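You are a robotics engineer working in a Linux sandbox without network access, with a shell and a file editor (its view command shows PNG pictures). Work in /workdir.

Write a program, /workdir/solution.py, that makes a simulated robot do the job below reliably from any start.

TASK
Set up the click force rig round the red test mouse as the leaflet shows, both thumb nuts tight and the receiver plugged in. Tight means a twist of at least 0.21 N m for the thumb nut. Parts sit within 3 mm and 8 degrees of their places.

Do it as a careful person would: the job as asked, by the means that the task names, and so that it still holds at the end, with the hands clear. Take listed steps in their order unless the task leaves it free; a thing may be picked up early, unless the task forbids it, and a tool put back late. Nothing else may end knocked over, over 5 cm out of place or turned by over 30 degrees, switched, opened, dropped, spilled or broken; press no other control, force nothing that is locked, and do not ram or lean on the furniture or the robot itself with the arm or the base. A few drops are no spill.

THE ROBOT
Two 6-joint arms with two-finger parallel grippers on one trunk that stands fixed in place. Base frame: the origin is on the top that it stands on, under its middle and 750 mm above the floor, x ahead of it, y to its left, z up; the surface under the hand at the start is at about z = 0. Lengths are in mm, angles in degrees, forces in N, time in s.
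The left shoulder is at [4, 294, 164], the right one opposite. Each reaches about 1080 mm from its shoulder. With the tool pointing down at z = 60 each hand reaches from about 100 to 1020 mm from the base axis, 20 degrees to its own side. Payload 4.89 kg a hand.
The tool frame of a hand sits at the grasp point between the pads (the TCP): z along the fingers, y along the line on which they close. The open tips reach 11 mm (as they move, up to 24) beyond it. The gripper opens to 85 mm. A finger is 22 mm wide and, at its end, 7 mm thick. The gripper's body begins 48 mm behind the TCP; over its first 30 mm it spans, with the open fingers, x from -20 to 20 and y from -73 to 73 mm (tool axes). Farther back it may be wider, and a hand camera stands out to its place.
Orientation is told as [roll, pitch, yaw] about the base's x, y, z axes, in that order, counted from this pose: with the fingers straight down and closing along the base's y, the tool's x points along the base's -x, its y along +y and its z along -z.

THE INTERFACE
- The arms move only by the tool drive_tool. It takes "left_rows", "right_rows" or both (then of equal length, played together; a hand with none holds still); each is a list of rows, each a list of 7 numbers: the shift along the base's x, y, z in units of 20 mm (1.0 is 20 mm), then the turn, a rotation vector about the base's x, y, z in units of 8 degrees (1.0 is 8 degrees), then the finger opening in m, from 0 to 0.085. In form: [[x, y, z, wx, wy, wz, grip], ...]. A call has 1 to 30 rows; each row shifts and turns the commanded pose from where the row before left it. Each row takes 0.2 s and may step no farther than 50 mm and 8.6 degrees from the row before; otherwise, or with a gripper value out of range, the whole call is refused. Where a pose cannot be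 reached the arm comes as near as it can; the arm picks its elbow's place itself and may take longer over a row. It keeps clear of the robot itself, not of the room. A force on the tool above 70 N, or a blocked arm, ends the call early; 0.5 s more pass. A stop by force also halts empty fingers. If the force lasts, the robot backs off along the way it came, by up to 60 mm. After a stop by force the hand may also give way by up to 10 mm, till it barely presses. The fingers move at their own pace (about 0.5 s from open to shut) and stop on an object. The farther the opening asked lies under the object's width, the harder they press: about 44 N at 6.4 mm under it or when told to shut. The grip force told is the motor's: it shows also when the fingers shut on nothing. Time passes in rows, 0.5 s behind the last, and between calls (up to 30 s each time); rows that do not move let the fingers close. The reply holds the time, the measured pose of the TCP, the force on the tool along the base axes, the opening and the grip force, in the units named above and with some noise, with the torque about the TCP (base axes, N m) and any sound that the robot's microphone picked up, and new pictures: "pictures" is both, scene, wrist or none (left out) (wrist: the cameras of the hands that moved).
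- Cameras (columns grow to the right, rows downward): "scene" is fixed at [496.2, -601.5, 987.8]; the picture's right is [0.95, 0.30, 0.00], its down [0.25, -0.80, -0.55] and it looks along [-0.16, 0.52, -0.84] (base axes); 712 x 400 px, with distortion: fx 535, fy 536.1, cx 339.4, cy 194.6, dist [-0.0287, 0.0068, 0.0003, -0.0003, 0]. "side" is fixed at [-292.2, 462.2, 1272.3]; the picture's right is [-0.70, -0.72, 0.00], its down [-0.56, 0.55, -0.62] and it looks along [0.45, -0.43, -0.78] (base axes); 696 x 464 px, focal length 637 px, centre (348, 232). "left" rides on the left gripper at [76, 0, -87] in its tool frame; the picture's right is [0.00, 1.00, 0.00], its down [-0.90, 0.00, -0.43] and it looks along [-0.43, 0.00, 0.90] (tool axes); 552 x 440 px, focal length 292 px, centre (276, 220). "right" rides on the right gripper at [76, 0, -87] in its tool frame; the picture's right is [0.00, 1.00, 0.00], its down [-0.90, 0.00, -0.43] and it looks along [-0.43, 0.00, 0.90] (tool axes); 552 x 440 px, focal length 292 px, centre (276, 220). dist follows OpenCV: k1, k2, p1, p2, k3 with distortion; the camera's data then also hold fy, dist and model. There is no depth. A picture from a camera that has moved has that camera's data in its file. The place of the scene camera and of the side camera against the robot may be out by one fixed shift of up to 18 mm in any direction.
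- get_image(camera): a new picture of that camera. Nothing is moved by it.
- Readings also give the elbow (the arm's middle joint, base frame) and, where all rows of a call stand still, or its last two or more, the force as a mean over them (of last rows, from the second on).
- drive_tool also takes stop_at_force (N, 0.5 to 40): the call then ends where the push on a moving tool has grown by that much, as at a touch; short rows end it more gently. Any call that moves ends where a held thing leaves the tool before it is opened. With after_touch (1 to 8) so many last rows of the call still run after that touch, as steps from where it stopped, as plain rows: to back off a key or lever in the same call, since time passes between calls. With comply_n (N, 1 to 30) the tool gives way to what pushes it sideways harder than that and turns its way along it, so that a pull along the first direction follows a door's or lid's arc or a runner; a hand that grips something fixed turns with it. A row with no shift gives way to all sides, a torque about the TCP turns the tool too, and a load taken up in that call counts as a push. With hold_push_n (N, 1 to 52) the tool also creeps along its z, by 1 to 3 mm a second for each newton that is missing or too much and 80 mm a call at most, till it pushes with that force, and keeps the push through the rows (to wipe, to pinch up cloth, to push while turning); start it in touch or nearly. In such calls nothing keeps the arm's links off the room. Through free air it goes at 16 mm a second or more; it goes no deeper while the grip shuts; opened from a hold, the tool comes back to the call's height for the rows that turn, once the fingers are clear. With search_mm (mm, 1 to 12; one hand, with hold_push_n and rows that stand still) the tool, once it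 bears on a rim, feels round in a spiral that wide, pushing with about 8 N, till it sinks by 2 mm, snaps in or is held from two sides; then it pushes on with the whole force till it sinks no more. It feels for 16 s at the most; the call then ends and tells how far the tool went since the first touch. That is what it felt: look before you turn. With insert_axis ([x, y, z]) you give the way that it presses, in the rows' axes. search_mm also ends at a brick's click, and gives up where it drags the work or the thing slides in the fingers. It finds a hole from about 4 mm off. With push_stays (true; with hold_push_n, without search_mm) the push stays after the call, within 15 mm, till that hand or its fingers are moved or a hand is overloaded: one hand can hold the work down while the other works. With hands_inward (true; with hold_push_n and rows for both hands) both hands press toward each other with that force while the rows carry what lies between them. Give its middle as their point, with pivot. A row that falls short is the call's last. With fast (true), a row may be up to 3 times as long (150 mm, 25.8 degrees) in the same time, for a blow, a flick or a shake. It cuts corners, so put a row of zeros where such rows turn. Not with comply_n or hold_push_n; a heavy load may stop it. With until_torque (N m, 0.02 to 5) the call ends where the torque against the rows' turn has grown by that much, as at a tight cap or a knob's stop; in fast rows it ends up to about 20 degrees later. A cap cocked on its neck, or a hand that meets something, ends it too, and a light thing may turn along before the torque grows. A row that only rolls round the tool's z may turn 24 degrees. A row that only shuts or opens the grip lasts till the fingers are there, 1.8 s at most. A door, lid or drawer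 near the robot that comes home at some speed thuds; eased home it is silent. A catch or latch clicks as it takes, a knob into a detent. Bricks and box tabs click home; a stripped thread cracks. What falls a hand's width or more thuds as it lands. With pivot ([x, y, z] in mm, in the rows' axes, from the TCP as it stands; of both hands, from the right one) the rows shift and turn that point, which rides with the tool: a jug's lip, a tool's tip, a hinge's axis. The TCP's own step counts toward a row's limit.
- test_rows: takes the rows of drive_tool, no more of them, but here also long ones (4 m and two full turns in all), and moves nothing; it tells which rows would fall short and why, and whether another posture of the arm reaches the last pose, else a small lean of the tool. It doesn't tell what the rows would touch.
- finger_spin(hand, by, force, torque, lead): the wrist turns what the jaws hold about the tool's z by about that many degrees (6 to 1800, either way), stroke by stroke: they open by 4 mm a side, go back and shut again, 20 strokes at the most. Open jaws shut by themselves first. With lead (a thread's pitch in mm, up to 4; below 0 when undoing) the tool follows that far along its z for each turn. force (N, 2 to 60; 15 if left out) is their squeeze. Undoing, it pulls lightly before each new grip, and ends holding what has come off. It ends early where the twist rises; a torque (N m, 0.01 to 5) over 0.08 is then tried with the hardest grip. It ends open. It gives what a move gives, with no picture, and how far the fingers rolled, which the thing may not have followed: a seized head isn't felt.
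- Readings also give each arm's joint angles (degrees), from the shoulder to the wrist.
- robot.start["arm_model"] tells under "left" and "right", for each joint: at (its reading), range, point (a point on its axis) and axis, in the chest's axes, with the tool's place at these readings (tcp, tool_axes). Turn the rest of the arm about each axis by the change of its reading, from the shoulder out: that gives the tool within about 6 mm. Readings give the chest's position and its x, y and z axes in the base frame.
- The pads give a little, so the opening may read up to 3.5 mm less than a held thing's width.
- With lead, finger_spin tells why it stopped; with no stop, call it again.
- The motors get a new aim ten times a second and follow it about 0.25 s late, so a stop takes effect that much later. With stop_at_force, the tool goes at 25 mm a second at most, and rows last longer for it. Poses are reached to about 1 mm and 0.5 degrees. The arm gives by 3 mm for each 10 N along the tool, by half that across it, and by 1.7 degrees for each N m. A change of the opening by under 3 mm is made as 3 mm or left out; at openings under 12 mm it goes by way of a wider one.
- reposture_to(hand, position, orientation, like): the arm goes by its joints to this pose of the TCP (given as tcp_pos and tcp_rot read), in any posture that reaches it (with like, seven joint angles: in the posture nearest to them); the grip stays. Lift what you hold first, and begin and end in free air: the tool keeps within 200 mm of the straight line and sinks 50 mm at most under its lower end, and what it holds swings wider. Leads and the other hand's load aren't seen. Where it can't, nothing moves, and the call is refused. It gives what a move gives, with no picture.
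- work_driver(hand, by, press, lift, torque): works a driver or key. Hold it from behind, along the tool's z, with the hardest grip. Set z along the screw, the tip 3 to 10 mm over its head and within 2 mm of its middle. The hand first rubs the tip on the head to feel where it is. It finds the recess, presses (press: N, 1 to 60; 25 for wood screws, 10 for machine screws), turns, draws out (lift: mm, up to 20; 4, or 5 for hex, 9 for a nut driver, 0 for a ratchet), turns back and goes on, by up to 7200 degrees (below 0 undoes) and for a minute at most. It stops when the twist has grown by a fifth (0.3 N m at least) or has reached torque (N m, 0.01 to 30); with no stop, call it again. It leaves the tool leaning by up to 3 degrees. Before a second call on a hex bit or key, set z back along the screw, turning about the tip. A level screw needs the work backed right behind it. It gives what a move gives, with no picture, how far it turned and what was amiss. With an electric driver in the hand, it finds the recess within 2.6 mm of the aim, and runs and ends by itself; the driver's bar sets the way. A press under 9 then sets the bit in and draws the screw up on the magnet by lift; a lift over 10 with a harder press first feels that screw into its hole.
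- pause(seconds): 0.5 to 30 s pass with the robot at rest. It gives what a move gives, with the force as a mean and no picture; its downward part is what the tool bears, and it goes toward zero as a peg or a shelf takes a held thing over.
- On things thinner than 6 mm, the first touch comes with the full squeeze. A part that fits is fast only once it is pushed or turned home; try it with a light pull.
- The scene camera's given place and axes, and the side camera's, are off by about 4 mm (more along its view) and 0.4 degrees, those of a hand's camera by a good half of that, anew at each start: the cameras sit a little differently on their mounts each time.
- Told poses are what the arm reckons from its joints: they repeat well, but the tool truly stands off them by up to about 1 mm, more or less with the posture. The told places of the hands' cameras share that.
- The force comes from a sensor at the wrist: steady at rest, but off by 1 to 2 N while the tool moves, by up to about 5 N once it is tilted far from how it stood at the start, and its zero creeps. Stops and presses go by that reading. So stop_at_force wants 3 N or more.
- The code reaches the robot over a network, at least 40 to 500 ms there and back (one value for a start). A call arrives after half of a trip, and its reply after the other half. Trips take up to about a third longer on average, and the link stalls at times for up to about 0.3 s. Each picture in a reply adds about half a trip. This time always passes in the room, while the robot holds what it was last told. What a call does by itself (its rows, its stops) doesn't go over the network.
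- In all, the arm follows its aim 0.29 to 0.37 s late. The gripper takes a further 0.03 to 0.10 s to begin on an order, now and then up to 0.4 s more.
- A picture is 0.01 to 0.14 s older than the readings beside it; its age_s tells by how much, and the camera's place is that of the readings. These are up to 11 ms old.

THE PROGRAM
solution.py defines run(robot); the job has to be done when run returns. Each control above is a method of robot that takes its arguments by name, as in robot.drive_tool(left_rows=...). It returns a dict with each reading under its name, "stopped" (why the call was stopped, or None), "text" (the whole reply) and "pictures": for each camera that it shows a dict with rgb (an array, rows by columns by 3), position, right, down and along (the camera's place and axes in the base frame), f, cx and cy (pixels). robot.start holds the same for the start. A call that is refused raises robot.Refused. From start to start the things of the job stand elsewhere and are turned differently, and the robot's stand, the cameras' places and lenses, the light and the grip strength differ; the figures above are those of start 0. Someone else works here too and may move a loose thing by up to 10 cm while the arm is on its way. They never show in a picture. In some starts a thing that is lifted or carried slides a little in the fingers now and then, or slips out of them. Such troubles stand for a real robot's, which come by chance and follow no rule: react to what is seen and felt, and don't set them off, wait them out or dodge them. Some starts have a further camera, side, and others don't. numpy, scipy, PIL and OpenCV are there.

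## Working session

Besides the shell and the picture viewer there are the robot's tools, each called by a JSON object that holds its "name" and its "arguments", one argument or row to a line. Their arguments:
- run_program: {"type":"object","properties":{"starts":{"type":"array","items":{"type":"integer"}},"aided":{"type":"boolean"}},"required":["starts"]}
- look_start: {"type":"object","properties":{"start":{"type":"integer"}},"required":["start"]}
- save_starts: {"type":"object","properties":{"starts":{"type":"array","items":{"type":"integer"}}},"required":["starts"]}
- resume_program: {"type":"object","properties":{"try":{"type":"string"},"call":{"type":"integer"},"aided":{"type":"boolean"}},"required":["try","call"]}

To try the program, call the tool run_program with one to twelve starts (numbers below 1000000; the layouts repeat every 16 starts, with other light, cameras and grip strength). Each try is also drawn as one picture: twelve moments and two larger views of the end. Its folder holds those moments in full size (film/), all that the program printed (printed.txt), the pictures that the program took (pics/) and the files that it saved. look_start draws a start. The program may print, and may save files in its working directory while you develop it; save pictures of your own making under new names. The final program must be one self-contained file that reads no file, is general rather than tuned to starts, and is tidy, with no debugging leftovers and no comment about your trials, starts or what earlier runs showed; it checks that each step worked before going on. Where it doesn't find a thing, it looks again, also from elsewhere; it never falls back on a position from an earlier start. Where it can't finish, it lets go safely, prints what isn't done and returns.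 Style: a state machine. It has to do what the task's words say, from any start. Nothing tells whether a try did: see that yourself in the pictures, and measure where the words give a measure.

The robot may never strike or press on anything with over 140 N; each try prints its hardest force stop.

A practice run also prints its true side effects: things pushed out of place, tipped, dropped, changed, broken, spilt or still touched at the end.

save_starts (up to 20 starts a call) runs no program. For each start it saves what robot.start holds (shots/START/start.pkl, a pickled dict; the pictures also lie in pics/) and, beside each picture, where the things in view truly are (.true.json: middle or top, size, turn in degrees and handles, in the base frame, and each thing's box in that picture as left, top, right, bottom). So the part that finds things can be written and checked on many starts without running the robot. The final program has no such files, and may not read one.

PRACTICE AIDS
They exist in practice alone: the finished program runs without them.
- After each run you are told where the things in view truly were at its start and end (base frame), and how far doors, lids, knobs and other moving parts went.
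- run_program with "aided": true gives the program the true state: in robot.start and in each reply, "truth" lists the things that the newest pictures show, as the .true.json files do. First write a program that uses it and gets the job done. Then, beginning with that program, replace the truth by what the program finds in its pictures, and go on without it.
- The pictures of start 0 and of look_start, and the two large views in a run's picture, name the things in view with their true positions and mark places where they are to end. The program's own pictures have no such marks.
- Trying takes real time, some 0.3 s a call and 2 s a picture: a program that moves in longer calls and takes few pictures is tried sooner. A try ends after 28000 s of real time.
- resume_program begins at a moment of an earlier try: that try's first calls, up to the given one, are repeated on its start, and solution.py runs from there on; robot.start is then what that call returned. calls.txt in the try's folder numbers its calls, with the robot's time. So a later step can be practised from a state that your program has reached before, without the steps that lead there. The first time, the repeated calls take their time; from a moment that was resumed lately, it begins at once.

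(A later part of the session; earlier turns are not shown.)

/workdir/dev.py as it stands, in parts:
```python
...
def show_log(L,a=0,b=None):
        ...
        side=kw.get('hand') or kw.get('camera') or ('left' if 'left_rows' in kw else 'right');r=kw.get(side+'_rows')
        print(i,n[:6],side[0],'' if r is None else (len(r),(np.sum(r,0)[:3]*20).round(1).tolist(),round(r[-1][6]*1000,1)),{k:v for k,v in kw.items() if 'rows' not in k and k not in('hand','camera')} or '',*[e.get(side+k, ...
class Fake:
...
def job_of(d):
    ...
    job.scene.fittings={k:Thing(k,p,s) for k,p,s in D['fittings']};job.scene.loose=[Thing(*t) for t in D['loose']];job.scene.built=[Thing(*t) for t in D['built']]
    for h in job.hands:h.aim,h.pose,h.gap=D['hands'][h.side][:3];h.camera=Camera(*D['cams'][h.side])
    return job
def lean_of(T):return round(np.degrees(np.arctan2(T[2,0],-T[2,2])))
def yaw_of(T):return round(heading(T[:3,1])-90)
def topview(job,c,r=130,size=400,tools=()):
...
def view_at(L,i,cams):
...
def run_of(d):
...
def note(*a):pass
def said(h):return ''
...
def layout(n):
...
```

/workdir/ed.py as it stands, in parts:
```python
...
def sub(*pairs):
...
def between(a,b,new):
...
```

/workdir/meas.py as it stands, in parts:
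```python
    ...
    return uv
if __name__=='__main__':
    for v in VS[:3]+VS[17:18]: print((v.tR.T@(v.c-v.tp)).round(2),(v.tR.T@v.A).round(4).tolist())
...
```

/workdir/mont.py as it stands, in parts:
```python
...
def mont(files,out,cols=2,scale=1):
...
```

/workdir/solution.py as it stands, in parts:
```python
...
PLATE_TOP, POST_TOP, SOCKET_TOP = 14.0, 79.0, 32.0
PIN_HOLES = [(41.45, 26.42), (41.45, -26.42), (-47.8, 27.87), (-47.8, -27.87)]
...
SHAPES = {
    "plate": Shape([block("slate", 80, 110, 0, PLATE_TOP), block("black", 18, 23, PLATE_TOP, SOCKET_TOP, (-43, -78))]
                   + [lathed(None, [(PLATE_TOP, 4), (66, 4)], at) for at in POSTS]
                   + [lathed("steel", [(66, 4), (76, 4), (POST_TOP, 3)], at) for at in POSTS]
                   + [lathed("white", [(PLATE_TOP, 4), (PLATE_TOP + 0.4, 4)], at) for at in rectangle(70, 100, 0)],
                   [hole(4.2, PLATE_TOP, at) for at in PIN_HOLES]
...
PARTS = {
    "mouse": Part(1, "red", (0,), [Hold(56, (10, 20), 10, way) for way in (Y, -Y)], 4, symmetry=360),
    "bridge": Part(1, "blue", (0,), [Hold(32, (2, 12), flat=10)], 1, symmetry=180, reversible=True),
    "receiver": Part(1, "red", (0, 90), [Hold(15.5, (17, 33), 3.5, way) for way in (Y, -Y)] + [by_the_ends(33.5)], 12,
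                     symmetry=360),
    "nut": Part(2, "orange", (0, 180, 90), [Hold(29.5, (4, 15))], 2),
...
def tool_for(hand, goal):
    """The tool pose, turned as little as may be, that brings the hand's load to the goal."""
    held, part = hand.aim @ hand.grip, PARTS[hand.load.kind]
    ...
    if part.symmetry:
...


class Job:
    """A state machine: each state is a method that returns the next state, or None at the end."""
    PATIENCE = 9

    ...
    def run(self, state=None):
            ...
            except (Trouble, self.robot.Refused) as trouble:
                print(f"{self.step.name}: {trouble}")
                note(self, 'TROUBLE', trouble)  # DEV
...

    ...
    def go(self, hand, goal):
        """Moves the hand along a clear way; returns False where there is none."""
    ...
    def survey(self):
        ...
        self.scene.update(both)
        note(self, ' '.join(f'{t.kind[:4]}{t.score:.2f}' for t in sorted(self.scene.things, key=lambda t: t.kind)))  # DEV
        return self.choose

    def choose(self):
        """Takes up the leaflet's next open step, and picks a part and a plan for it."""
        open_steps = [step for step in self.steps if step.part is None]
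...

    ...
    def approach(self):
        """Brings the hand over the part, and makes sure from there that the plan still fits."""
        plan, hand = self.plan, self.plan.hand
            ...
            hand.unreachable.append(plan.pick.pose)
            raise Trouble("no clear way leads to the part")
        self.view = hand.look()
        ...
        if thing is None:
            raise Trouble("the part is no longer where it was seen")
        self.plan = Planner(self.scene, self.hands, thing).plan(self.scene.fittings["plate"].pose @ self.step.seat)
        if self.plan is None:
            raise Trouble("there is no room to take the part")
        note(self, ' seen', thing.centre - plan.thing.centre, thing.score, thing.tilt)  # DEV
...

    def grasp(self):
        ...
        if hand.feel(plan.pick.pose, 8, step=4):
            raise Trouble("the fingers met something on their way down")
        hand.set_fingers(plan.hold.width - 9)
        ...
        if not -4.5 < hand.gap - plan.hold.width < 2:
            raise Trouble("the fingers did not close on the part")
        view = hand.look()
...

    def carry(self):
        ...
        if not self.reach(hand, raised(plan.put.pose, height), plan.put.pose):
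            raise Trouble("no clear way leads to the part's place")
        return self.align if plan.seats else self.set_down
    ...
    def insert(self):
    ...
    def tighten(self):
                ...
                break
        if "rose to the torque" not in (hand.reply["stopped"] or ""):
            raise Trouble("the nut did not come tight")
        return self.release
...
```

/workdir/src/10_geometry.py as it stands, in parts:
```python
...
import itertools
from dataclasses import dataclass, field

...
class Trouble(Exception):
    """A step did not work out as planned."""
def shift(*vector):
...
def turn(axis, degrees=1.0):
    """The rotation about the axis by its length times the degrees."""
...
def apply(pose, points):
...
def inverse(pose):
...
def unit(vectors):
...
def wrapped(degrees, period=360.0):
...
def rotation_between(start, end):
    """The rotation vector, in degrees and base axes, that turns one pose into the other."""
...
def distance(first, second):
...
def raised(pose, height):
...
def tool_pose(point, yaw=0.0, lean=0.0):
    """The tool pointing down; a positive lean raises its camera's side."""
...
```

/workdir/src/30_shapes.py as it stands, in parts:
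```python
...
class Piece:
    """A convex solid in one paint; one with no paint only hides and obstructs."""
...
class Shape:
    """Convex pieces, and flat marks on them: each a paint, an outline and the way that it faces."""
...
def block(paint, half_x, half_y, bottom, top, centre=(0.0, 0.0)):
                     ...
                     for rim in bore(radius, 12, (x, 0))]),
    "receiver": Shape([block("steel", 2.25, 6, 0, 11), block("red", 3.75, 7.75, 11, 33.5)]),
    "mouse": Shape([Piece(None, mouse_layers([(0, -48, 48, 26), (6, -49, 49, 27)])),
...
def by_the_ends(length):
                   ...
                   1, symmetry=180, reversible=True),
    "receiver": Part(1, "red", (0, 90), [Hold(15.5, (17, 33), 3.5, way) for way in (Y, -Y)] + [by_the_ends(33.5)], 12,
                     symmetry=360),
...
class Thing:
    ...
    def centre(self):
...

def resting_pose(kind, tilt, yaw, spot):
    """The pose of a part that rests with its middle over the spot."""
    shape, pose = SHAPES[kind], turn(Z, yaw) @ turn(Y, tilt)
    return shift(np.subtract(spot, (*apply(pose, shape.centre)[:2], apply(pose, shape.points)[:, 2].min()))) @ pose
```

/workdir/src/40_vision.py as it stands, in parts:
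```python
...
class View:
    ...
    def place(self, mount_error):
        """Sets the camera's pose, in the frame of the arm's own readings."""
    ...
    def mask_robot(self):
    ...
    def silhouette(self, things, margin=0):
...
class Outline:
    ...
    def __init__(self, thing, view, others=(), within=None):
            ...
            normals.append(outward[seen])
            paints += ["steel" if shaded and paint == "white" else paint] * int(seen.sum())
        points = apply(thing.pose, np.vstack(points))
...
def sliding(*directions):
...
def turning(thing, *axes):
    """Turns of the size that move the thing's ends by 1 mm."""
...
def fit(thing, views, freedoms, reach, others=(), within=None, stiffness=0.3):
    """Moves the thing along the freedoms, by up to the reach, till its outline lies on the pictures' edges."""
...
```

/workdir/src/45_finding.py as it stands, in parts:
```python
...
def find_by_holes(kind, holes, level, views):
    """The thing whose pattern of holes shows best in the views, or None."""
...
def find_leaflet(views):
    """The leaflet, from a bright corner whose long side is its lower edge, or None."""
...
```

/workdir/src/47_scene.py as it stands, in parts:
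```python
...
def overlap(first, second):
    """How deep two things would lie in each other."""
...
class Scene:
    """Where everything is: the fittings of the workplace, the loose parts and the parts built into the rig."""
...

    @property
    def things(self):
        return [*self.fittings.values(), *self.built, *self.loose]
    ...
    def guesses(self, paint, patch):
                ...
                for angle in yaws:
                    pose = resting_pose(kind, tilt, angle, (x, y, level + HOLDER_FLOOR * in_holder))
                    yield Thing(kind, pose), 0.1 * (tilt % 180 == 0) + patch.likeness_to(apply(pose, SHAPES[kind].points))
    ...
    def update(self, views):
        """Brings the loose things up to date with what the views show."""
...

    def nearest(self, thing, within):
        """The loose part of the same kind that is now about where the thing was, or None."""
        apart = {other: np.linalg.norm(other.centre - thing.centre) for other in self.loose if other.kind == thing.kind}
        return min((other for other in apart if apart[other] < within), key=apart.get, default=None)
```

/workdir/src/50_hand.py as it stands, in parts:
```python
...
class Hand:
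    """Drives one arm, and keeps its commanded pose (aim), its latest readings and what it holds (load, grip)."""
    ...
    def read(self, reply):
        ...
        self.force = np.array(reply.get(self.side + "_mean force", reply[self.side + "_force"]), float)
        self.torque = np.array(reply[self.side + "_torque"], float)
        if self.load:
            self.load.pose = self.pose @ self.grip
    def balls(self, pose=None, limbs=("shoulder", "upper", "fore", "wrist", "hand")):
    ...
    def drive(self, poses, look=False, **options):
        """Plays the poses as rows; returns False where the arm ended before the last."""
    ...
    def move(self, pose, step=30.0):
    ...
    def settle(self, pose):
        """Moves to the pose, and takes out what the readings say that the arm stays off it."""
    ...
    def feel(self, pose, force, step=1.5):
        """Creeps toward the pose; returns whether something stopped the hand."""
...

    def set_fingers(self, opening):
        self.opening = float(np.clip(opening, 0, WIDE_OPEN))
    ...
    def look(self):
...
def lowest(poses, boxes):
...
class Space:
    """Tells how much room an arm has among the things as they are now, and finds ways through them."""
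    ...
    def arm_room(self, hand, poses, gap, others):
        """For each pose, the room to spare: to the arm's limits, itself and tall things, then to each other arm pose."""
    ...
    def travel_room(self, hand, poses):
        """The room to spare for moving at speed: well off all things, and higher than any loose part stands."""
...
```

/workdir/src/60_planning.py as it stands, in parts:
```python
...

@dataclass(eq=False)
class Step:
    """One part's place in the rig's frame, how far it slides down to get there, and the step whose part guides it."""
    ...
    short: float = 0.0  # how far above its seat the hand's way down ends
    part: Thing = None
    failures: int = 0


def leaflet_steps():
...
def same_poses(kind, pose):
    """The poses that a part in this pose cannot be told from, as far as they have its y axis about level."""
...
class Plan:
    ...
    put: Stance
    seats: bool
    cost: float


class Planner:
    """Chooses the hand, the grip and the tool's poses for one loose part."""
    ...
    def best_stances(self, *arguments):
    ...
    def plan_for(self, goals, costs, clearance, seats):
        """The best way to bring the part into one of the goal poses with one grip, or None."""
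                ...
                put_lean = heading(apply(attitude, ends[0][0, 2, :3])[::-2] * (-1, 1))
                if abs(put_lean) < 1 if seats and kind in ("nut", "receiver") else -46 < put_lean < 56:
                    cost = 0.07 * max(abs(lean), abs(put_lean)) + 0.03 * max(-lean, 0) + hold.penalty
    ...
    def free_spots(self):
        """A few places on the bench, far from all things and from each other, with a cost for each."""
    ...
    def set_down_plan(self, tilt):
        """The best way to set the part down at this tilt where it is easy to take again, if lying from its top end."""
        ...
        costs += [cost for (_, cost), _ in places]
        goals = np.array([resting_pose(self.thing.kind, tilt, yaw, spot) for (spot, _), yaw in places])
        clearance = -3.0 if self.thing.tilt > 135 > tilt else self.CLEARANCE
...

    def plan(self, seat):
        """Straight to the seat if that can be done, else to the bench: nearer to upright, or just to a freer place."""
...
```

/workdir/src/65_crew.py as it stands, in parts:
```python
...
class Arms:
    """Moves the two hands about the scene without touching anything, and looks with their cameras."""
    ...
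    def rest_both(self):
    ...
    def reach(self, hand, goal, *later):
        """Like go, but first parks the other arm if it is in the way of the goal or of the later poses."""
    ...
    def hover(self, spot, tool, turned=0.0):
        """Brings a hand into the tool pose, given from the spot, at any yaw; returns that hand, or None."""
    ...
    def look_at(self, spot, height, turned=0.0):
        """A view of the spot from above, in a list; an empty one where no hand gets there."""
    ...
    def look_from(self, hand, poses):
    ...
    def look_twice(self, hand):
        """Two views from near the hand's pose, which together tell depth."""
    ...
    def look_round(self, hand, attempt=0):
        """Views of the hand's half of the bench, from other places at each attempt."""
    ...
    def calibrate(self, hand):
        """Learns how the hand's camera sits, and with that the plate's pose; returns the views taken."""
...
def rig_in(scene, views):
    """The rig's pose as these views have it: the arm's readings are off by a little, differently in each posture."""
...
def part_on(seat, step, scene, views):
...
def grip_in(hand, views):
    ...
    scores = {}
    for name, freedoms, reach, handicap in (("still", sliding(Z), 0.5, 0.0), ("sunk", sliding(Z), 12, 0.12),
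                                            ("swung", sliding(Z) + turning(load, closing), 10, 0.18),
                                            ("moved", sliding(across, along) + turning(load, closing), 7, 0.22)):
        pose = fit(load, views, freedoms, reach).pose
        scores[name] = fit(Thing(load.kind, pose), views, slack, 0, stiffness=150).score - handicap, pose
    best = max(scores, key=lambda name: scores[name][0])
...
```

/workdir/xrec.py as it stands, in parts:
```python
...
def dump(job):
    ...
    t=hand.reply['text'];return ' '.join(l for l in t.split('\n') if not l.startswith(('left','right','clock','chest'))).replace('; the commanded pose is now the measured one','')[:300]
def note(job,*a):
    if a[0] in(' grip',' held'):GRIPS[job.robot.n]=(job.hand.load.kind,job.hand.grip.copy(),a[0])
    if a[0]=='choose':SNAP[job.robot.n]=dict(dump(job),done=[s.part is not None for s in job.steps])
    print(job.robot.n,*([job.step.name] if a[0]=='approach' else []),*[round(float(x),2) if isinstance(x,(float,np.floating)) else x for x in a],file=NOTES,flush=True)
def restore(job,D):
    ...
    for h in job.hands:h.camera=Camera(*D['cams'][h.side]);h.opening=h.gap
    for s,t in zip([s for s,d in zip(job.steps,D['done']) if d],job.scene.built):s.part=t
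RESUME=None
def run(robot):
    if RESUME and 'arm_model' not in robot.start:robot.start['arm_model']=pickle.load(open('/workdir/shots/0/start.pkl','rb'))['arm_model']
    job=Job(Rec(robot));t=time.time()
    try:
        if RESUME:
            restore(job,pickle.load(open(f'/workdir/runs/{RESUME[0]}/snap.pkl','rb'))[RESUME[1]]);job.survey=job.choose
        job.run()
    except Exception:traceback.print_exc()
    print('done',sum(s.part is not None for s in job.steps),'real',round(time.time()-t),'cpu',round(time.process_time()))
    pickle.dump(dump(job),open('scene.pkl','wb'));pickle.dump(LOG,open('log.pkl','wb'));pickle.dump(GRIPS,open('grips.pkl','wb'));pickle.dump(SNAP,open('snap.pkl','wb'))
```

View /workdir/o.png

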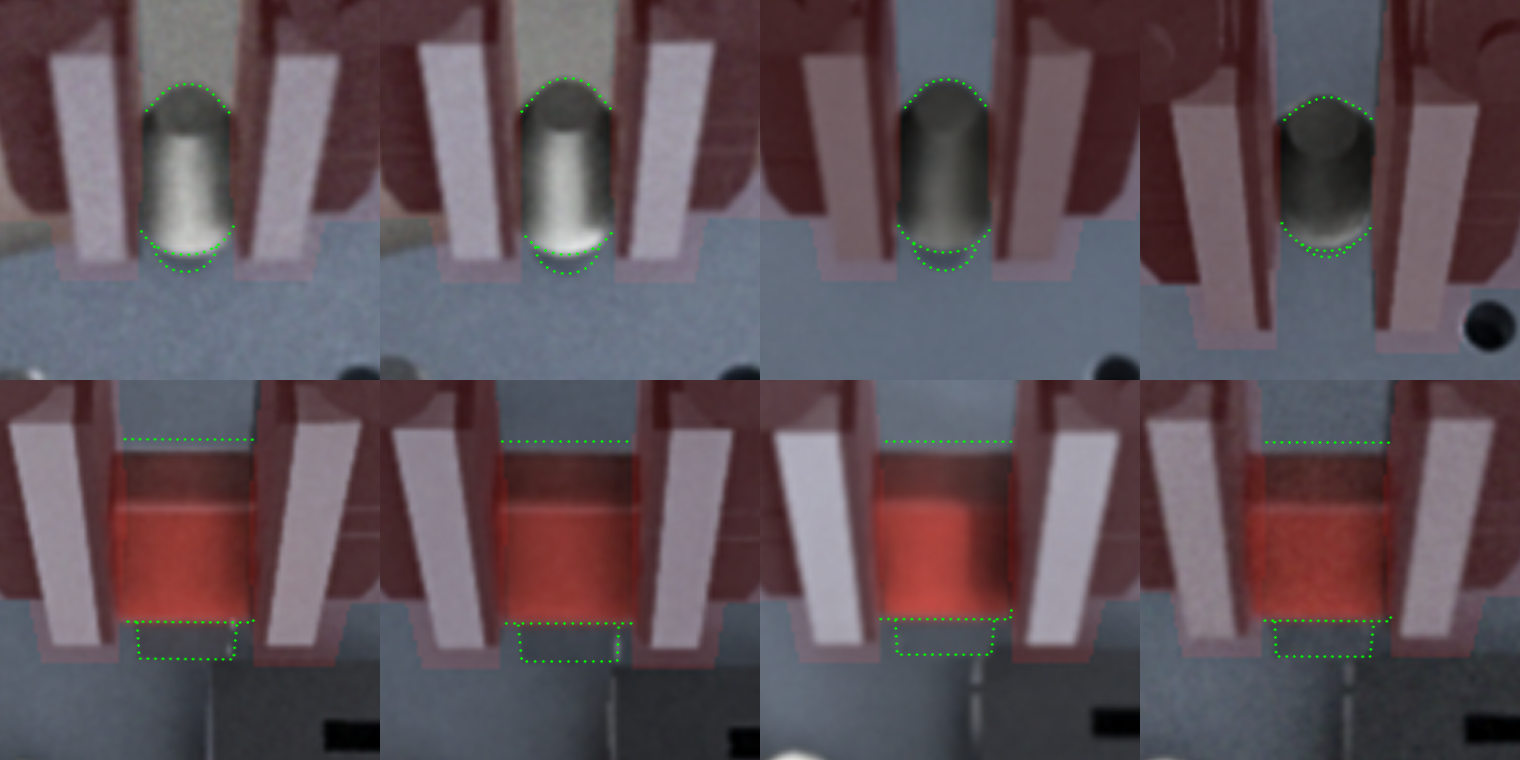

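```bash
cd /workdir && export OMP_NUM_THREADS=1 && python - <<'EOF'
from ed import *
sub('shaded and paint == "white"','shaded and paint in ("white", "cream")',
'''Shape([block("steel", 2.25, 6, 0, 11), block("red", 3.75, 7.75, 11, 33.5)]),''','''Shape([block("steel", 2.25, 6, 0, 12),
                       Piece("red", np.vstack([block(None, 3.3, 7.3, 12, 33).points, block(None, 3.9, 7.9, 12.6, 32.4).points]))]),''','by_the_ends(33.5)','by_the_ends(33)',
'("still", sliding(Z), 0.5, 0.0)','("still", [], 0, 0.0)','pose = fit(load, views, freedoms, reach).pose\n','pose = fit(load, views, freedoms, reach).pose if freedoms else load.pose\n')
EOF
cat > g1.py <<'EOF'
exec(open('dev.py').read())
from multiprocessing import Pool
def one(d):
    global note
    L,C=run_of(d);G=pickle.load(open(f'runs/{d}/grips.pkl','rb'));out=[];first=False
    for i,(k,g,what) in G.items():
        if what==' grip':g0=g;first=True;continue
        if not first or L[i-2][0]!='get_image':continue
        first=False;vs=[view_at(L,j,C) for j in(i-2,i)];T=vs[1].tool
        if k=='receiver' and d<'012':g1=inverse(T)@fit(Thing(k,T@g0),vs[1:],sliding(T[:3,0]),2).pose;print((g1-g0)[0,3].round(2),end=' ');g0=g1
        class H:load=Thing(k,np.eye(4));grip=g0
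        R=[];note=lambda *a:R.append(a[2:]);E=[]
        for gg in (g0,inverse(T)@raised(T@g0,4),shift(0,0,15)@turn(Y,10)@shift(0,0,-18)@g0,shift(3,0,0)@g0):
            H.grip=gg;e=(T@grip_in(H,vs)-T@g0)[:3,3];E.append('%s%.0f/%.0f'%(R[-1][0][:2],np.linalg.norm(e[:2]),abs(e[2])))
        out.append((k,E,R[0][1][0],R[0][1][0]-R[0][1][1:].max()))
    return out
with Pool(2) as P:A=sum(P.map(one,sys.argv[1:]),[])
for k in PARTS:
    B=[a for a in A if a[0]==k];print(k,np.percentile([b[2] for b in B],[0,50]),'margin',round(min(b[3] for b in B),2))
    for j,n in enumerate(('none','z4','rot','x3')):print('   ',n,dict(collections.Counter(b[1][j] for b in B)))
EOF
python g1.py 010_start{0,1,3,4,10,11}
```

```text
0.67 0.74 0.61 0.81 1.45 0.78 0.69 mouse [0.43 0.64] margin 0.09
    none {'st0/0': 6}
    z4 {'su0/0': 4, 'sw1/1': 1, 'su0/1': 1}
    rot {'mo0/0': 1, 'sw0/1': 1, 'sw1/1': 2, 'sw2/2': 1, 'mo0/1': 1}
    x3 {'mo0/0': 3, 'mo1/1': 1, 'su3/2': 1, 'mo0/1': 1}
bridge [0.64 0.7 ] margin 0.12
    none {'st0/0': 4}
    z4 {'su0/1': 2, 'su0/0': 2}
    rot {'sw1/0': 2, 'st2/3': 1, 'mo1/1': 1}
    x3 {'mo0/1': 1, 'mo0/0': 2, 'mo1/1': 1}
receiver [0.59 0.64] margin 0.12
    none {'st0/0': 7}
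    z4 {'su0/0': 7}
    rot {'sw0/2': 3, 'sw1/2': 2, 'sw1/1': 2}
    x3 {'sw2/5': 4, 'sw4/4': 1, 'sw2/4': 2}
nut [0.54 0.85] margin 0.02
    none {'st0/0': 8}
    z4 {'su0/0': 7, 'su0/2': 1}
    rot {'sw1/0': 2, 'mo1/1': 2, 'sw1/1': 1, 'sw0/0': 3}
    x3 {'mo1/1': 4, 'su3/3': 1, 'mo1/2': 1, 'mo2/3': 1, 'mo0/0': 1}
weight [0.41 0.82] margin -0.26
    none {'st0/0': 5, 'su0/2': 1}
    z4 {'su0/0': 5, 'su0/2': 1}
    rot {'sw0/0': 5, 'sw0/1': 1}
    x3 {'mo1/1': 4, 'mo2/5': 1, 'mo1/2': 1}
spacer [0.69 0.88] margin 0.12
    none {'st0/0': 12}
    z4 {'su0/0': 11, 'st0/4': 1}
    rot {'mo1/2': 5, 'mo0/0': 1, 'sw1/2': 1, 'mo1/1': 2, 'mo2/1': 1, 'mo2/3': 2}
    x3 {'mo1/2': 4, 'mo1/1': 3, 'mo0/0': 2, 'mo2/1': 1, 'mo2/3': 2}
pin [0.41 0.7 ] margin -0.05
    none {'st0/0': 22, 'su0/2': 2}
    z4 {'su0/0': 20, 'su0/1': 2, 'su0/2': 1, 'sw6/3': 1}
    rot {'sw1/1': 5, 'sw0/1': 14, 'st3/3': 1, 'sw0/2': 1, 'sw1/0': 1, 'sw1/2': 1, 'mo4/1': 1}
    x3 {'sw2/5': 6, 'sw1/6': 1, 'sw5/6': 1, 'mo1/2': 4, 'mo7/2': 1, 'sw1/8': 2, 'sw2/4': 3, 'sw2/3': 1, 'su3/4': 1, 'sw6/7': 1, 'sw3/2': 2, 'su3/5': 1}
bush [0.76 0.85] margin 0.11
    none {'st0/0': 8}
    z4 {'st0/4': 2, 'su0/0': 6}
    rot {'st3/2': 2, 'sw1/2': 2, 'sw1/3': 1, 'sw2/3': 1, 'mo0/0': 2}
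    x3 {'mo0/0': 5, 'mo0/1': 1, 'mo1/1': 1, 'mo1/2': 1}
plunger [0.53 0.72] margin 0.07
    none {'st0/0': 6}
    z4 {'su0/0': 5, 'st0/4': 1}
    rot {'sw9/6': 1, 'su12/7': 2, 'sw4/3': 2, 'su12/8': 1}
    x3 {'su2/1': 5, 'st2/2': 1}
```

```bash
cd /workdir && export OMP_NUM_THREADS=1 && cat > src/70_job.py <<'EOF'
# ---------------------------------------------------------------------------- the job

def tool_for(hand, goal):
    """The tool pose, turned as little as may be, that brings the hand's load to the goal."""
    held, part = hand.aim @ hand.grip, PARTS[hand.load.kind]
    tilt = np.cross(held[:3, 2], goal[:3, 2])
    held = turn(unit(tilt), np.degrees(np.arctan2(np.linalg.norm(tilt), held[:3, 2] @ goal[:3, 2]))) @ held
    if part.symmetry:
        held = held @ turn(Z, wrapped(rotation_between(held, goal) @ goal[:3, 2], part.symmetry))
    held[:3, 3] = goal[:3, 3]
    return held @ inverse(hand.grip)


class Job:
    """A state machine: each state is a method that returns the next state, or None at the end."""
    PATIENCE = 14  # setbacks at one step before the job is given up
    OFF_PLACE, OFF_ANGLE = 2.5, 7.0

    def __init__(self, robot):
        self.robot, self.scene, self.steps = robot, Scene(), leaflet_steps()
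        self.arms = Arms(robot, self.scene)
        self.step, self.plan, self.hand = self.steps[0], None, self.arms.hands[0]
        self.goal, self.mouth, self.last_seen = None, None, None
        self.surveyed = False

    def run(self):
        state = self.survey
        while state:
            note(self, state.__name__)  # DEV
            try:
                following = state()
            except (Trouble, self.robot.Refused) as trouble:
                print(f"{self.step.name}: {trouble}")
                note(self, 'TROUBLE', trouble)  # DEV
                self.step.failures += 1
                following = {self.give_up: self.finish, self.finish: None}.get(state, self.recover)
            exhausted = self.step.failures >= self.PATIENCE and state not in (self.give_up, self.finish)
            state = self.give_up if exhausted else following
        undone = [step.name for step in self.steps if not step.part]
        print("Not done: " + ", ".join(undone) if undone else "The rig is set up.")

    @property
    def seat(self):
        return self.scene.fittings["plate"].pose @ self.step.seat

    def planner(self, thing):
        return Planner(self.scene, self.arms.hands, thing)

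    # ------------------------------------------------------------------------ finding the parts

    def survey(self):
        """Finds the plate and the leaflet, calibrates the hands' cameras on the plate, and lists the loose parts."""
        hands, fittings = self.arms.hands, self.scene.fittings
        for hand in hands:
            hand.move(raised(hand.aim, max(340 - hand.aim[2, 3], 0)))
        self.arms.rest_both()
        views = {hand: self.arms.look_round(hand, self.step.failures) for hand in hands}
        both = sum(views.values(), [])
        plate, leaflet = find_by_holes("plate", PIN_HOLES, PLATE_TOP, both), find_leaflet(both)
        if not (plate and leaflet):
            raise Trouble(f"the {'leaflet' if plate else 'base plate'} is not in sight")
        fittings.update(plate=plate, leaflet=leaflet)
        for hand in hands[::-1]:
            views[hand] += self.arms.calibrate(hand)
            views[hand] += self.arms.look_from(hand, [tool_pose(apply(leaflet.pose, (50, 280 * hand.outward, 240)), 0, 10)])
            for view in views[hand]:
                view.place(hand.camera.mount_error)
                view.mask_robot()
        both = sum(views.values(), [])
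        fittings["leaflet"] = find_leaflet(both) or leaflet
        self.scene.update(both)
        self.surveyed, self.last_seen = True, plate.centre
        note(self, ' '.join(f'{t.kind[:4]}{t.score:.2f}' for t in sorted(self.scene.things, key=lambda t: t.kind)))  # DEV
        return self.choose

    def choose(self):
        """Takes up the leaflet's next open step, and picks a part and a plan for it."""
        open_steps = [step for step in self.steps if not step.part]
        if not open_steps:
            return self.inspect
        self.step = open_steps[0]
        if self.step.touched:
            return self.verify
        for thing in sorted(self.scene.loose_of(self.step.kind), key=lambda thing: thing.failures / 4 - thing.score):
            self.plan, self.last_seen = self.planner(thing).plan(self.seat), thing.centre
            if self.plan:
                return self.approach
        return self.search

    def search(self):
        """Looks for a part: where one was last seen, then from high over the bench, then closely all over it."""
        known, attempt = self.scene.loose_of(self.step.kind), self.step.failures
        spots = sorted(np.mgrid[40:640:140, -560:561:160, 0:1].reshape(3, -1).T,
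                       key=lambda spot: np.linalg.norm(spot - self.last_seen))
        looks = itertools.chain((self.arms.look_at(self.last_seen, 170, 40 * attempt + turned) for turned in (-90, 90)),
                                (self.arms.look_round(hand, attempt) for hand in (self.hand, self.hand.other)),
                                (self.arms.look_at(spot, 150, 40 * attempt) for spot in spots))
        self.step.failures += 0.5
        for views in looks:
            self.scene.update(views)
            if any(all(distance(thing.pose, old.pose) > 8 for old in known) for thing in self.scene.loose_of(self.step.kind)):
                return self.choose
        self.step.failures += 4
        self.step.touched = True
        return self.choose

    # ------------------------------------------------------------------------ taking and carrying

    def approach(self):
        """Brings the hand over the part, and makes sure from there that the plan still fits."""
        plan, hand = self.plan, self.plan.hand
        note(self, ' plan', hand.side, plan.thing.centre, plan.pick.pose[:3, 3], plan.grip[:3, 3], plan.seats, plan.cost, plan.pick.opening)  # DEV
        self.come_over()
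        self.scene.update([hand.look()])
        thing = self.scene.nearest(plan.thing, 15)
        if thing is None:
            raise Trouble("the part is no longer where it was seen")
        again = self.planner(thing).plan(self.seat)
        if again is None:
            raise Trouble("there is no room to take the part")
        note(self, ' seen', thing.centre - plan.thing.centre, thing.score, thing.tilt)  # DEV
        self.plan = again
        if again.hand is hand and np.linalg.norm(rotation_between(plan.pick.pose, again.pick.pose)) < 20:
            return self.grasp
        self.step.failures += 0.5
        return self.approach

    def come_over(self):
        plan = self.plan
        self.hand, self.last_seen = plan.hand, plan.thing.centre
        self.hand.opening = plan.pick.opening
        if not self.arms.reach(self.hand, raised(plan.pick.pose, Planner.HOVER), plan.pick.pose, plan.put.pose):
            self.hand.unreachable.append(plan.pick.pose)
            raise Trouble("no clear way leads to the part")

    def take_hold(self):
        plan, hand = self.plan, self.hand
        thing, hand.opening = plan.thing, plan.pick.opening
        thing.failures += 1
        hand.settle(raised(plan.pick.pose, Planner.HOVER - 12))
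        if hand.feel(plan.pick.pose, 8, step=4):
            raise Trouble("the fingers met something on their way down")
        hand.set_fingers(plan.hold.width - 9)
        note(self, ' shut', hand.gap, plan.hold.width, hand.pose[:3, 3] - plan.pick.pose[:3, 3], hand.force, hand.reply[hand.side + '_finger_force'])  # DEV
        if not plan.hold.fills(hand.gap):
            raise Trouble("the fingers did not close on the part")
        view = hand.look()
        thing.pose = view.tool @ plan.grip
        thing.pose[2, 3] = (plan.pick.pose @ plan.grip)[2, 3]
        free = sliding(unit(np.cross(view.tool[:3, 1], Z))) + (turning(thing, Z) if thing.shape.radius > 30 else [])
        found = fit(thing, [view], free, 2, self.scene.things)
        hand.load, hand.grip = thing, inverse(view.tool) @ found.pose
        self.scene.loose.remove(thing)
        note(self, ' grip', hand.grip[:3, 3] - plan.grip[:3, 3], found.score, found.edges)  # DEV

    def grasp(self):
        self.take_hold()
        self.hand.move(raised(self.hand.aim, Planner.HOVER), step=12)
        return self.carry

    def carry(self):
        plan, hand = self.plan, self.hand
        self.goal = plan.put.pose @ plan.grip
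        height = max(self.step.depth + 18, 56 - self.goal[2, 3]) if plan.seats else Planner.HOVER
        if not self.arms.reach(hand, raised(plan.put.pose, height), plan.put.pose):
            hand.unreachable.append(plan.put.pose)
            raise Trouble("no clear way leads to the part's place")
        return self.align

    def align(self):
        """Looks from just over the part's place at how the part lies in the hand, and where exactly it has to go."""
        hand, step = self.hand, self.step
        views = self.arms.look_twice(hand)
        if not self.plan.hold.fills(hand.gap):
            raise Trouble("the part is no longer in the hand")
        before, hand.grip = hand.grip, grip_in(hand, views)
        if np.abs(apply(hand.grip - before, hand.load.shape.points)).max() > 3:
            raise Trouble("the part has slid in the fingers")
        for view in views:
            view.clear[view.silhouette([Thing(hand.load.kind, view.tool @ hand.grip)], margin=3)] = 0
        if not self.plan.seats:
            self.scene.update(views)
            return self.set_down
        rig = rig_in(self.scene, views)
        self.goal = rig @ step.seat
        self.mouth = raised(self.goal, step.depth)
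        if step.guide:
            ideal = rig @ step.guide.seat
            guide = part_on(ideal, step.guide, self.scene, views)
            if guide is None:
                raise Trouble(f"the {step.guide.name} does not show in its place")
            others = [thing for thing in self.scene.things if thing is not step.guide.part]
            found = fit(guide, views, sliding(X, Y, Z), 0, others, within=(self.mouth[:3, 3], 32))
            self.mouth[:3, 3] = apply(found.pose @ inverse(ideal), self.mouth[:3, 3])
            note(self, ' guide', self.mouth[:3, 3] - raised(self.goal, step.depth)[:3, 3], found.pose[:3, 3] - ideal[:3, 3], found.score, found.edges)  # DEV
            self.goal = self.against_lean(self.goal, self.mouth) if step.kind == "weight" else raised(self.mouth, -step.depth)
        return self.enter

    @staticmethod
    def against_lean(seat, pose):
        """Where to let go of a weight: a little past upright, which levers the tip of a leaning plunger back."""
        lean = (pose - seat)[:3, 3] * (1, 1, 0)
        return shift(-1.5 * lean / max(np.linalg.norm(lean), 2.0)) @ seat

    # ------------------------------------------------------------------------ putting in place

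    def set_down(self):
        hand = self.hand
        home = tool_for(hand, self.goal)
        hand.settle(raised(home, 45))
        if hand.feel(raised(home, 8), 6, 4):
            hand.unreachable.append(self.plan.put.pose)
            raise Trouble("something is in the way on the bench")
        hand.feel(raised(home, -3), 3.5, 0.7)
        note(self, ' down', hand.pose[:3, 3] - home[:3, 3], hand.force)  # DEV
        return self.release

    def enter(self):
        """Starts the part into its hole or onto its post; a plunger is too easily pushed over to feel round on."""
        hand, step = self.hand, self.step
        mouth, step.touched = tool_for(hand, self.mouth), True
        self.plan.tries += 1
        entered, ahead = min(4.0, (step.depth - step.short) / 2), unit(np.cross(mouth[:3, 1], Z))
        for offset in (0, 1.2, -1.2, 2.4, -2.4) if step.delicate else (0,):
            entry = shift(offset * ahead) @ mouth
            hand.move(raised(entry, 14))
            hand.settle(raised(entry, 4))
            caught = hand.feel(raised(entry, -6), 3 if step.delicate else 5, 0.6 if step.delicate else 1.0)
            note(self, ' in', caught, hand.pose[:3, 3] - mouth[:3, 3], hand.force)  # DEV
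            if not caught or hand.pose[2, 3] < mouth[2, 3] - entered:
                return self.lower
        if not step.delicate:
            hand.press(6)
            note(self, ' search', hand.pose[:3, 3] - mouth[:3, 3], hand.force, said(hand))  # DEV
            if hand.pose[2, 3] < mouth[2, 3] - entered:
                self.goal = shift((hand.pose - mouth)[:3, 3] * (1, 1, 0)) @ self.goal
                return self.lower
        raise Trouble("the part does not go in")

    def lower(self):
        hand, step = self.hand, self.step
        home = tool_for(hand, raised(self.goal, step.short))
        caught = hand.pose[2, 3] > home[2, 3] + 6 and hand.feel(raised(home, 3), 5, 2.5)
        if not caught and hand.pose[2, 3] > home[2, 3] + 0.5:
            hand.feel(raised(home, 0 if step.delicate else -3), 3.5, 0.7)
        note(self, ' down', caught, hand.pose[:3, 3] - home[:3, 3], hand.force)  # DEV
        if hand.pose[2, 3] > home[2, 3] + 1.8 and not (step.delicate or step.kind == "receiver"):
            hand.press(6)
            note(self, ' press', hand.pose[:3, 3] - home[:3, 3], hand.force, said(hand))  # DEV
        return {"nut": self.tighten, "receiver": self.plug_in}.get(step.kind, self.release)

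    def plug_in(self):
        """Pushes the receiver home; it is fast if it snaps in, or else if it withstands a light pull."""
        hand = self.hand
        hand.press(28)
        note(self, ' plug', hand.pose[:3, 3] - tool_for(hand, self.goal)[:3, 3], hand.force, said(hand))  # DEV
        if "snap" not in hand.heard:
            if not hand.feel(raised(hand.aim, 5), 3, 0.3):
                raise Trouble("the receiver does not catch in its socket")
            hand.press(28)
        self.step.fastened = True
        return self.release

    def tighten(self):
        hand = self.hand
        hand.load = None
        for _ in range(3):
            stopped = hand.spin(by=1440, force=20, torque=NUT_TORQUE, lead=THREAD_PITCH)
            note(self, ' spin', hand.pose[:3, 3], hand.gap, said(hand))  # DEV
            if stopped:
                break
        if "rose to the torque" not in stopped:
            raise Trouble("the nut did not come tight")
        self.step.fastened = True
        return self.release

    def release(self):
        hand, plan = self.hand, self.plan
        hand.load = None
        hand.set_fingers(max(plan.put.opening, hand.opening))
        hand.move(raised(hand.aim, Planner.HOVER), step=12)
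        if plan.seats:
            return self.verify
        self.scene.loose.append(Thing(plan.thing.kind, self.goal))
        self.scene.update([hand.look()])
        self.step.failures += 0.5
        return self.choose

    # ------------------------------------------------------------------------ checking

    def verify(self):
        """Looks at the step's seat: the part is in place, or it needs another touch, or it is not there."""
        step, spot = self.step, apply(self.seat, SHAPES[self.step.kind].centre)
        part, hand = None, self.hand
        for turned in (0, 70, -70):
            if turned or np.linalg.norm(hand.aim[:3, 3] - spot - Planner.HOVER * Z) > 50:
                hand = self.arms.hover(spot, tool_pose((0, 0, 80)), turned + 40 * step.failures) or hand
            views = self.arms.look_twice(hand)
            seat = rig_in(self.scene, views) @ step.seat
            part = part_on(seat, step, self.scene, views) or part
            if part and self.sits(part, seat) and (step.fastened or step.kind not in ("nut", "receiver")):
                step.part = Thing(step.kind, self.seat)
                self.scene.build(step.part)
                return self.choose
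            if part and turned:
                self.goal, self.mouth = seat, part.pose
                return self.adjust
        step.touched = False
        self.scene.update(views)
        return self.choose

    def sits(self, part, seat):
        off_angle = np.linalg.norm(rotation_between(seat, part.pose)) if PARTS[part.kind].symmetry else part.tilt
        return np.linalg.norm(part.centre - apply(seat, part.shape.centre)) < self.OFF_PLACE and off_angle < self.OFF_ANGLE

    def adjust(self):
        """Takes hold again of a part that is on its seat, but not home, not straight or not fast."""
        step, middle = self.step, SHAPES[self.step.kind].centre
        step.failures += 1
        part = Thing(step.kind, shift(apply(self.mouth, middle) - apply(self.goal, middle)) @ self.goal)
        self.scene.forget_at(part)
        plan = self.planner(part).plan_to_seat(self.goal)
        if plan is None:
            raise Trouble("there is no room to set the part right")
        self.plan = plan
        self.scene.loose.append(part)
        self.come_over()
        self.take_hold()
        if step.kind == "weight":
            self.goal = self.against_lean(self.goal, part.pose)
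        above = max(self.hand.load.pose[2, 3] - self.goal[2, 3], 0) + 2 * step.delicate
        self.hand.feel(raised(tool_for(self.hand, self.goal), above), 5, 0.7)
        return self.lower

    def inspect(self):
        """Looks over the finished rig from both sides, and takes up again any step whose part is out of place."""
        plate, sitting = self.scene.fittings["plate"], set()
        for turned in (-90, 0, 90):
            hand = self.arms.hover(plate.centre, tool_pose((10, 0, 125)), turned)
            views = self.arms.look_twice(hand or self.hand)
            rig = rig_in(self.scene, views)
            for step in set(self.steps) - sitting:
                part = step.kind in ON_SHOW and part_on(rig @ step.seat, step, self.scene, views)
                if step.kind not in ON_SHOW or (part and self.sits(part, rig @ step.seat)):
                    sitting.add(step)
            if len(sitting) == len(self.steps):
                return self.finish
        for step in set(self.steps) - sitting:
            self.scene.built.remove(step.part)
            step.part, step.failures = None, step.failures + 3
        return self.choose

    # ------------------------------------------------------------------------ setbacks and the end

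    def recover(self):
        """Backs straight up; a part still in the hand gets a new plan, by way of the bench after two vain tries."""
        hand, plan, step = self.hand, self.plan, self.step
        reply = self.robot.pause(seconds=1.5)
        for each in self.arms.hands:
            each.read(reply)
        if not self.surveyed:
            return self.survey
        if hand.load and plan.hold.fills(hand.gap):
            clear = self.seat[2, 3] + step.depth + 18 if distance(hand.load.pose, self.seat) < 100 else 0
            lift = max(clear, 56) - lowest(hand.load.pose[None], hand.load.shape.boxes)[0]
            if not hand.feel(raised(hand.aim, max(lift, 1)), 15, 4):
                if plan.tries >= 2 and step.kind == "receiver":
                    step.seat = step.seat @ turn(Z, 180)
                again = self.planner(hand.load).replan(plan, self.seat if plan.seats and plan.tries < 2 else None)
                self.plan = again or plan
                return self.carry if again else self.give_up
        if hand.load:
            self.last_seen, hand.load = hand.pose[:3, 3], None
            step.touched |= np.linalg.norm((hand.pose - self.seat)[:2, 3]) < 60
        if plan:
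            hand.set_fingers(max(plan.hold.width + 7, hand.gap + 4, hand.opening))
        for each in self.arms.hands:
            if Space(self.scene).travel_room(each, [each.aim])[2:4].min() < -2:
                each.feel(raised(each.aim, Planner.HOVER), 15, 5)
        self.scene.update([hand.look()])
        return self.choose

    def give_up(self):
        """Lowers what the hand still holds till it bears on something, and lets go."""
        hand = self.hand
        if hand.load:
            plan = self.planner(hand.load).replan(self.plan, None)
            if plan:
                self.arms.reach(hand, raised(plan.put.pose, Planner.HOVER))
            hand.feel(raised(hand.aim, -hand.aim[2, 3]), 4, 2)
            hand.load = None
            hand.set_fingers(hand.gap + 10)
        if hand.aim[2, 3] < 150:
            hand.feel(raised(hand.aim, Planner.HOVER), 15, 5)
        return self.finish

    def finish(self):
        self.arms.rest_both()
EOF
python - <<'EOF'
from ed import *
sub('from dataclasses import dataclass, field','from dataclasses import dataclass, field, replace',
'''    def nearest(self, thing, within):''','''    def loose_of(self, kind):
        return [thing for thing in self.loose if thing.kind == kind]

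    def forget_at(self, thing):
        self.loose = [other for other in self.loose if overlap(thing, other) < 2]

    def build(self, thing):
        self.forget_at(thing)
        self.built.append(thing)

    def nearest(self, thing, within):''','for other in self.loose if other.kind == thing.kind}','for other in self.loose_of(thing.kind)}',
'''        self.torque = np.array(reply[self.side + "_torque"], float)
''','''        self.heard = reply.get("text", "").partition("heard:")[2].partition("\\n")[0]
''',
'''    def set_fingers(self, opening):''','''    def press(self, force):
        """Pushes the load straight down, feeling round for its way if it bears on a rim."""
        self.drive([self.aim] * 4, hold_push_n=force, search_mm=3, insert_axis=[0, 0, -1])
        self.aim = self.pose

    def spin(self, **arguments):
        """Turns what is between the fingers; returns why that stopped early, if it did."""
        self.read(self.robot.finger_spin(hand=self.side, **arguments))
        self.aim, self.opening = self.pose, self.gap
        return self.reply["stopped"] or ""

    def set_fingers(self, opening):''',
'''    @property
    def face(self):''','''    def fills(self, gap):
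        return -4.5 < gap - self.width < 2

    @property
    def face(self):''',
'''    part: Thing = None
    failures: int = 0

''','''    part: Thing = None  # set once the part has been seen in its place
    touched: bool = False  # a part may have got onto the seat
    fastened: bool = False
    failures: float = 0.0

    @property
    def delicate(self):
        return self.kind in ("plunger", "weight")

''','''@dataclass(eq=False)
class Step:''','''NUT_TORQUE, THREAD_PITCH = 0.3, 1.25  # N m, with a margin over the 0.21 asked for; mm
ON_SHOW = ("mouse", "receiver", "bridge", "nut", "weight")  # in the finished rig


@dataclass(eq=False)
class Step:''',
'''    seats: bool
    cost: float
''','''    seats: bool
    cost: float
    tries: int = 0
''',
'''if seats and kind in ("nut", "receiver") else''','''if seats and kind == "nut" else''',
'''def resting_pose(kind, tilt, yaw, spot):
    """The pose of a part that rests with its middle over the spot."""
    shape, pose = SHAPES[kind], turn(Z, yaw) @ turn(Y, tilt)
''','''def resting_pose(kind, attitude, yaw, spot):
    """The pose of a part that rests with its middle over the spot."""
    shape, pose = SHAPES[kind], turn(Z, yaw) @ attitude
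''','resting_pose(kind, tilt, angle,','resting_pose(kind, turn(Y, tilt), angle,','resting_pose(self.thing.kind, tilt, yaw, spot)','resting_pose(self.thing.kind, turn(Y, tilt), yaw, spot)')
between('    def plan(self, seat):',None,'''    def plan_to_seat(self, seat):
        return self.plan_for([seat], [0.0], self.part.sunk + self.CLEARANCE, True)

    def plan(self, seat):
        """Straight to the seat if that can be done, else to the bench: nearer to upright, or just to a freer place."""
        plan = self.plan_to_seat(seat)
        resting = min(self.part.tilts, key=lambda tilt: abs(tilt - self.thing.tilt))
        for tilt in dict.fromkeys([90 if resting == 180 else self.part.tilts[0], resting]):
            plan = plan or self.set_down_plan(tilt)
        return plan

    def replan(self, plan, seat):
        """The plan for the grip as it is now: to the seat if one is given and has room, else to the bench; or None."""
        hand, attitude = plan.hand, (plan.put if 0 in self.part.tilts else plan.pick).pose @ plan.grip
        places = list(itertools.product(self.free_spots(), range(0, 360, 30)))
        choices = [(False, [resting_pose(self.thing.kind, attitude, yaw, spot) for (spot, _), yaw in places],
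                    np.array([cost for (_, cost), _ in places]))]
        on_axis = hand.grip[2, 2] < -0.998 and np.linalg.norm(hand.grip[:2, 3]) < 2.5
        if seat is not None and (on_axis or self.thing.kind != "nut"):
            choices.insert(0, (True, same_poses(self.thing.kind, seat), 0.0))
        for seats, goals, costs in choices:
            for put in self.best_stances(np.array(goals) @ inverse(hand.grip), plan.hold.width, (5, 3.5), [hand], costs).values():
                return replace(plan, grip=hand.grip, put=put, seats=seats, tries=plan.tries * seats,
                               pick=replace(plan.pick, pose=plan.pick.pose @ plan.grip @ inverse(hand.grip)))
        return None


''')
s=open('xrec.py').read()
s=s.replace('job.hands','job.arms.hands').replace('def note(job,*a):\n','JOB=[]\ndef note(job,*a):\n    job=JOB[0]\n').replace('t=time.time()\n','t=time.time();JOB.append(job)\n').replace('job.survey=job.choose',"job.survey=job.choose;job.surveyed=True;job.last_seen=job.scene.fittings['plate'].centre").replace('s.part=t','s.part=t;s.fastened=s.touched=True').replace("print('done',sum(s.part is not None for s in job.steps),","print(job.robot.n,'calls',")
open('xrec.py','w').write(s)
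s=open('dev.py').read().replace('job.hands','job.arms.hands');open('dev.py','w').write(s)
EOF
cat > m3.py <<'EOF'
exec(open('dev.py').read())
from multiprocessing import Pool
def follow(s,poses):s.aim=s.pose=poses[-1];s.rows_run=getattr(s,'rows_run',0)+len(poses);s.top=max(getattr(s,'top',0),max(p[2,3] for p in poses))
Hand.follow=follow
def simulate(job):
    sc=job.scene;out=[]
    for st in job.steps:
        seat=sc.fittings['plate'].pose@st.seat
        for k in range(6):
            c=sorted(sc.loose_of(st.kind),key=lambda t:-t.score)
            p=job.planner(c[0]).plan(seat)
            if not p:out.append(f'NOPLAN {st.kind} {c[0].centre.round()}');sc.loose.remove(c[0]);break
            h=p.hand
            if not p.seats or p.cost>9:out.append(f"{p.thing.kind[:3]}{'' if p.seats else '~%d'%PARTS[p.thing.kind].holds.index(p.hold)}:{h.side[0]}{lean_of(p.pick.pose)}/{p.cost:.0f}")
            hp,hq=raised(p.pick.pose,58),raised(p.put.pose,max(st.depth+18,56-st.seat[2,3]) if p.seats else 58)
            h.gap=h.opening=p.pick.opening
            if not job.arms.reach(h,hp,p.pick.pose,p.put.pose):out.append('NOROUTE1 '+st.kind);h.unreachable.append(p.pick.pose);continue
            sc.loose.remove(p.thing);h.load,h.grip,h.gap=p.thing,p.grip,p.hold.width;h.top=0
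            if not job.arms.reach(h,hq,p.put.pose):out.append('NOROUTE2 '+st.kind);h.aim=h.pose=hq
            if h.top>max(hp[2,3],hq[2,3])+60:out.append(f'high {st.kind} {h.top:.0f}')
            h.load=None;p.thing.pose=p.put.pose@p.grip
            if p.seats:sc.built.append(p.thing);break
            sc.loose.append(p.thing)
        else:out.append('LOOP '+st.kind)
    return out
def one(n):
    t0=time.time();out=simulate(layout(n));return f"{n} {time.time()-t0:.0f}s {' '.join(out)}"
if __name__=='__main__':
  with Pool(2) as P:
    for s in P.imap(one,sys.argv[1:] or range(16)):print(s,flush=True)
EOF
timeout 570 python m3.py
```

```text
0 6s NOROUTE1 nut NOROUTE1 nut NOROUTE1 nut NOROUTE1 nut NOROUTE1 nut NOROUTE1 nut LOOP nut plu~1:r0/2
1 6s bri~3:r50/12 NOROUTE1 weight
2 9s nut~0:r36/4 plu~0:r0/1
3 5s 
4 5s 
5 6s plu~1:l0/2
6 11s nut~0:l-35/6 nut~0:r30/4 plu~0:r0/2
7 7s nut~0:r36/4 plu:r41/11
8 9s nut~0:r30/4 NOPLAN plunger [452. 125.   8.] plu~1:r0/2
9 6s plu~0:r0/1 plu~0:l0/2
10 8s nut~0:r15/3 bus~0:l50/8 bus~0:l50/5 plu~0:l0/1
11 8s bus~0:l50/9 bus~0:l50/4 plu~1:l0/2
12 6s plu~1:l0/3
13 4s plu~0:l0/1
14 5s 
15 6s plu~0:r15/3
```

```bash
cd /workdir && export OMP_NUM_THREADS=1 && cat > t1.py <<'EOF'
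__name__='x';exec(open('m3.py').read())
ims=[];R=Arms.reach
def reach(s,h,g,*l):
    r=R(s,h,g,*l)
    if not r:
        sp=Space(s.scene);print(h.side,h.aim[:3,3],g[:3,3],yaw_of(g),lean_of(g),sp.travel_room(h,[h.aim,g]).T,sp.arm_room(h,np.array([g,*l]),h.gap,[h.other.balls(),*h.other.parked_balls]).T.round(),h.other.aim[:3,3])
        if len(h.unreachable)==0:ims.append(topview(job,g[:3,3],200,400,[(g,h.gap)]))
    return r
Arms.reach=reach;PL=Planner.plan
def plan(s,seat):
    p=PL(s,seat)
    if not p:ims.append(topview(job,s.thing.centre,150));pickle.dump([[(t.kind,t.pose) for t in x] for x in (job.scene.built,job.scene.loose)],open('v/np.pkl','wb'))
    return p
Planner.plan=plan
for n in (0,1,8):job=layout(n);simulate(job)
mont(ims,'o.png',3)
EOF
python t1.py 2>&1 | tr -s ' ' | awk 'NR<9||NR>24'
```

```text
Traceback (most recent call last):
 File "/workdir/t1.py", line 1, in <module>
 __name__='x';exec(open('m3.py').read())
 ~~~~^^^^^^^^^^^^^^^^^^^^^^
 File "<string>", line 1, in <module>
 File "<string>", line 2, in <module>
 File "/workdir/src/60_planning.py", line 7, in <module>
 @dataclass(eq=False)
```

```bash
cd /workdir && export OMP_NUM_THREADS=1 && sed -i "s/^if __name__=='__main__':/if 'm3' in sys.argv[0]:/" m3.py && sed -i "s/__name__='x';//" t1.py && python t1.py 2>&1 | tr -s ' ' | awk 'NR<9||NR>24'
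```

```text
left [387.83 601.88 340. ] [ 175.46 -223.76 85.5 ] -120 0 [[ 99.14 279.43 0. 265.93]
 [ 81.47 -64.54 0. 11.43]] [[ 81. -65. -63. -95. -33. -36. 15.]
 [ 78. -17. -48. -71. -23. -18. 22.]
 [ 99. -101. 62. 102. 54. 71. -13.]] [384.92 -51.48 124.5 ]
left [387.83 601.88 340. ] [ 175.46 -223.76 85.5 ] -30 0 [[ 99.14 279.43 0. 265.93]
 [ 95.73 -64.54 0. 11.43]] [[ 96. -65. -64. -97. -33. -36. 9.]
 [ 78. -17. -47. -70. -30. -18. 10.]
 [ 99. -101. 62. 102. 54. 71. -13.]] [384.92 -51.48 124.5 ]
left [280.22 723.29 340. ] [ 183.59 -221.08 85. ] -120 0 [[ 99.14 381.53 0. 264.96]
 [ 81.48 -48.2 0. 9.96]] [[ 81. -48. -64. -87. -25. -33. 23.]
 [ 79. -42. -49. -66. -15. -16. 30.]
 [ 96. -49. 157. 163. 126. 190. -33.]] [ 381.85 -107.46 164.84]
```

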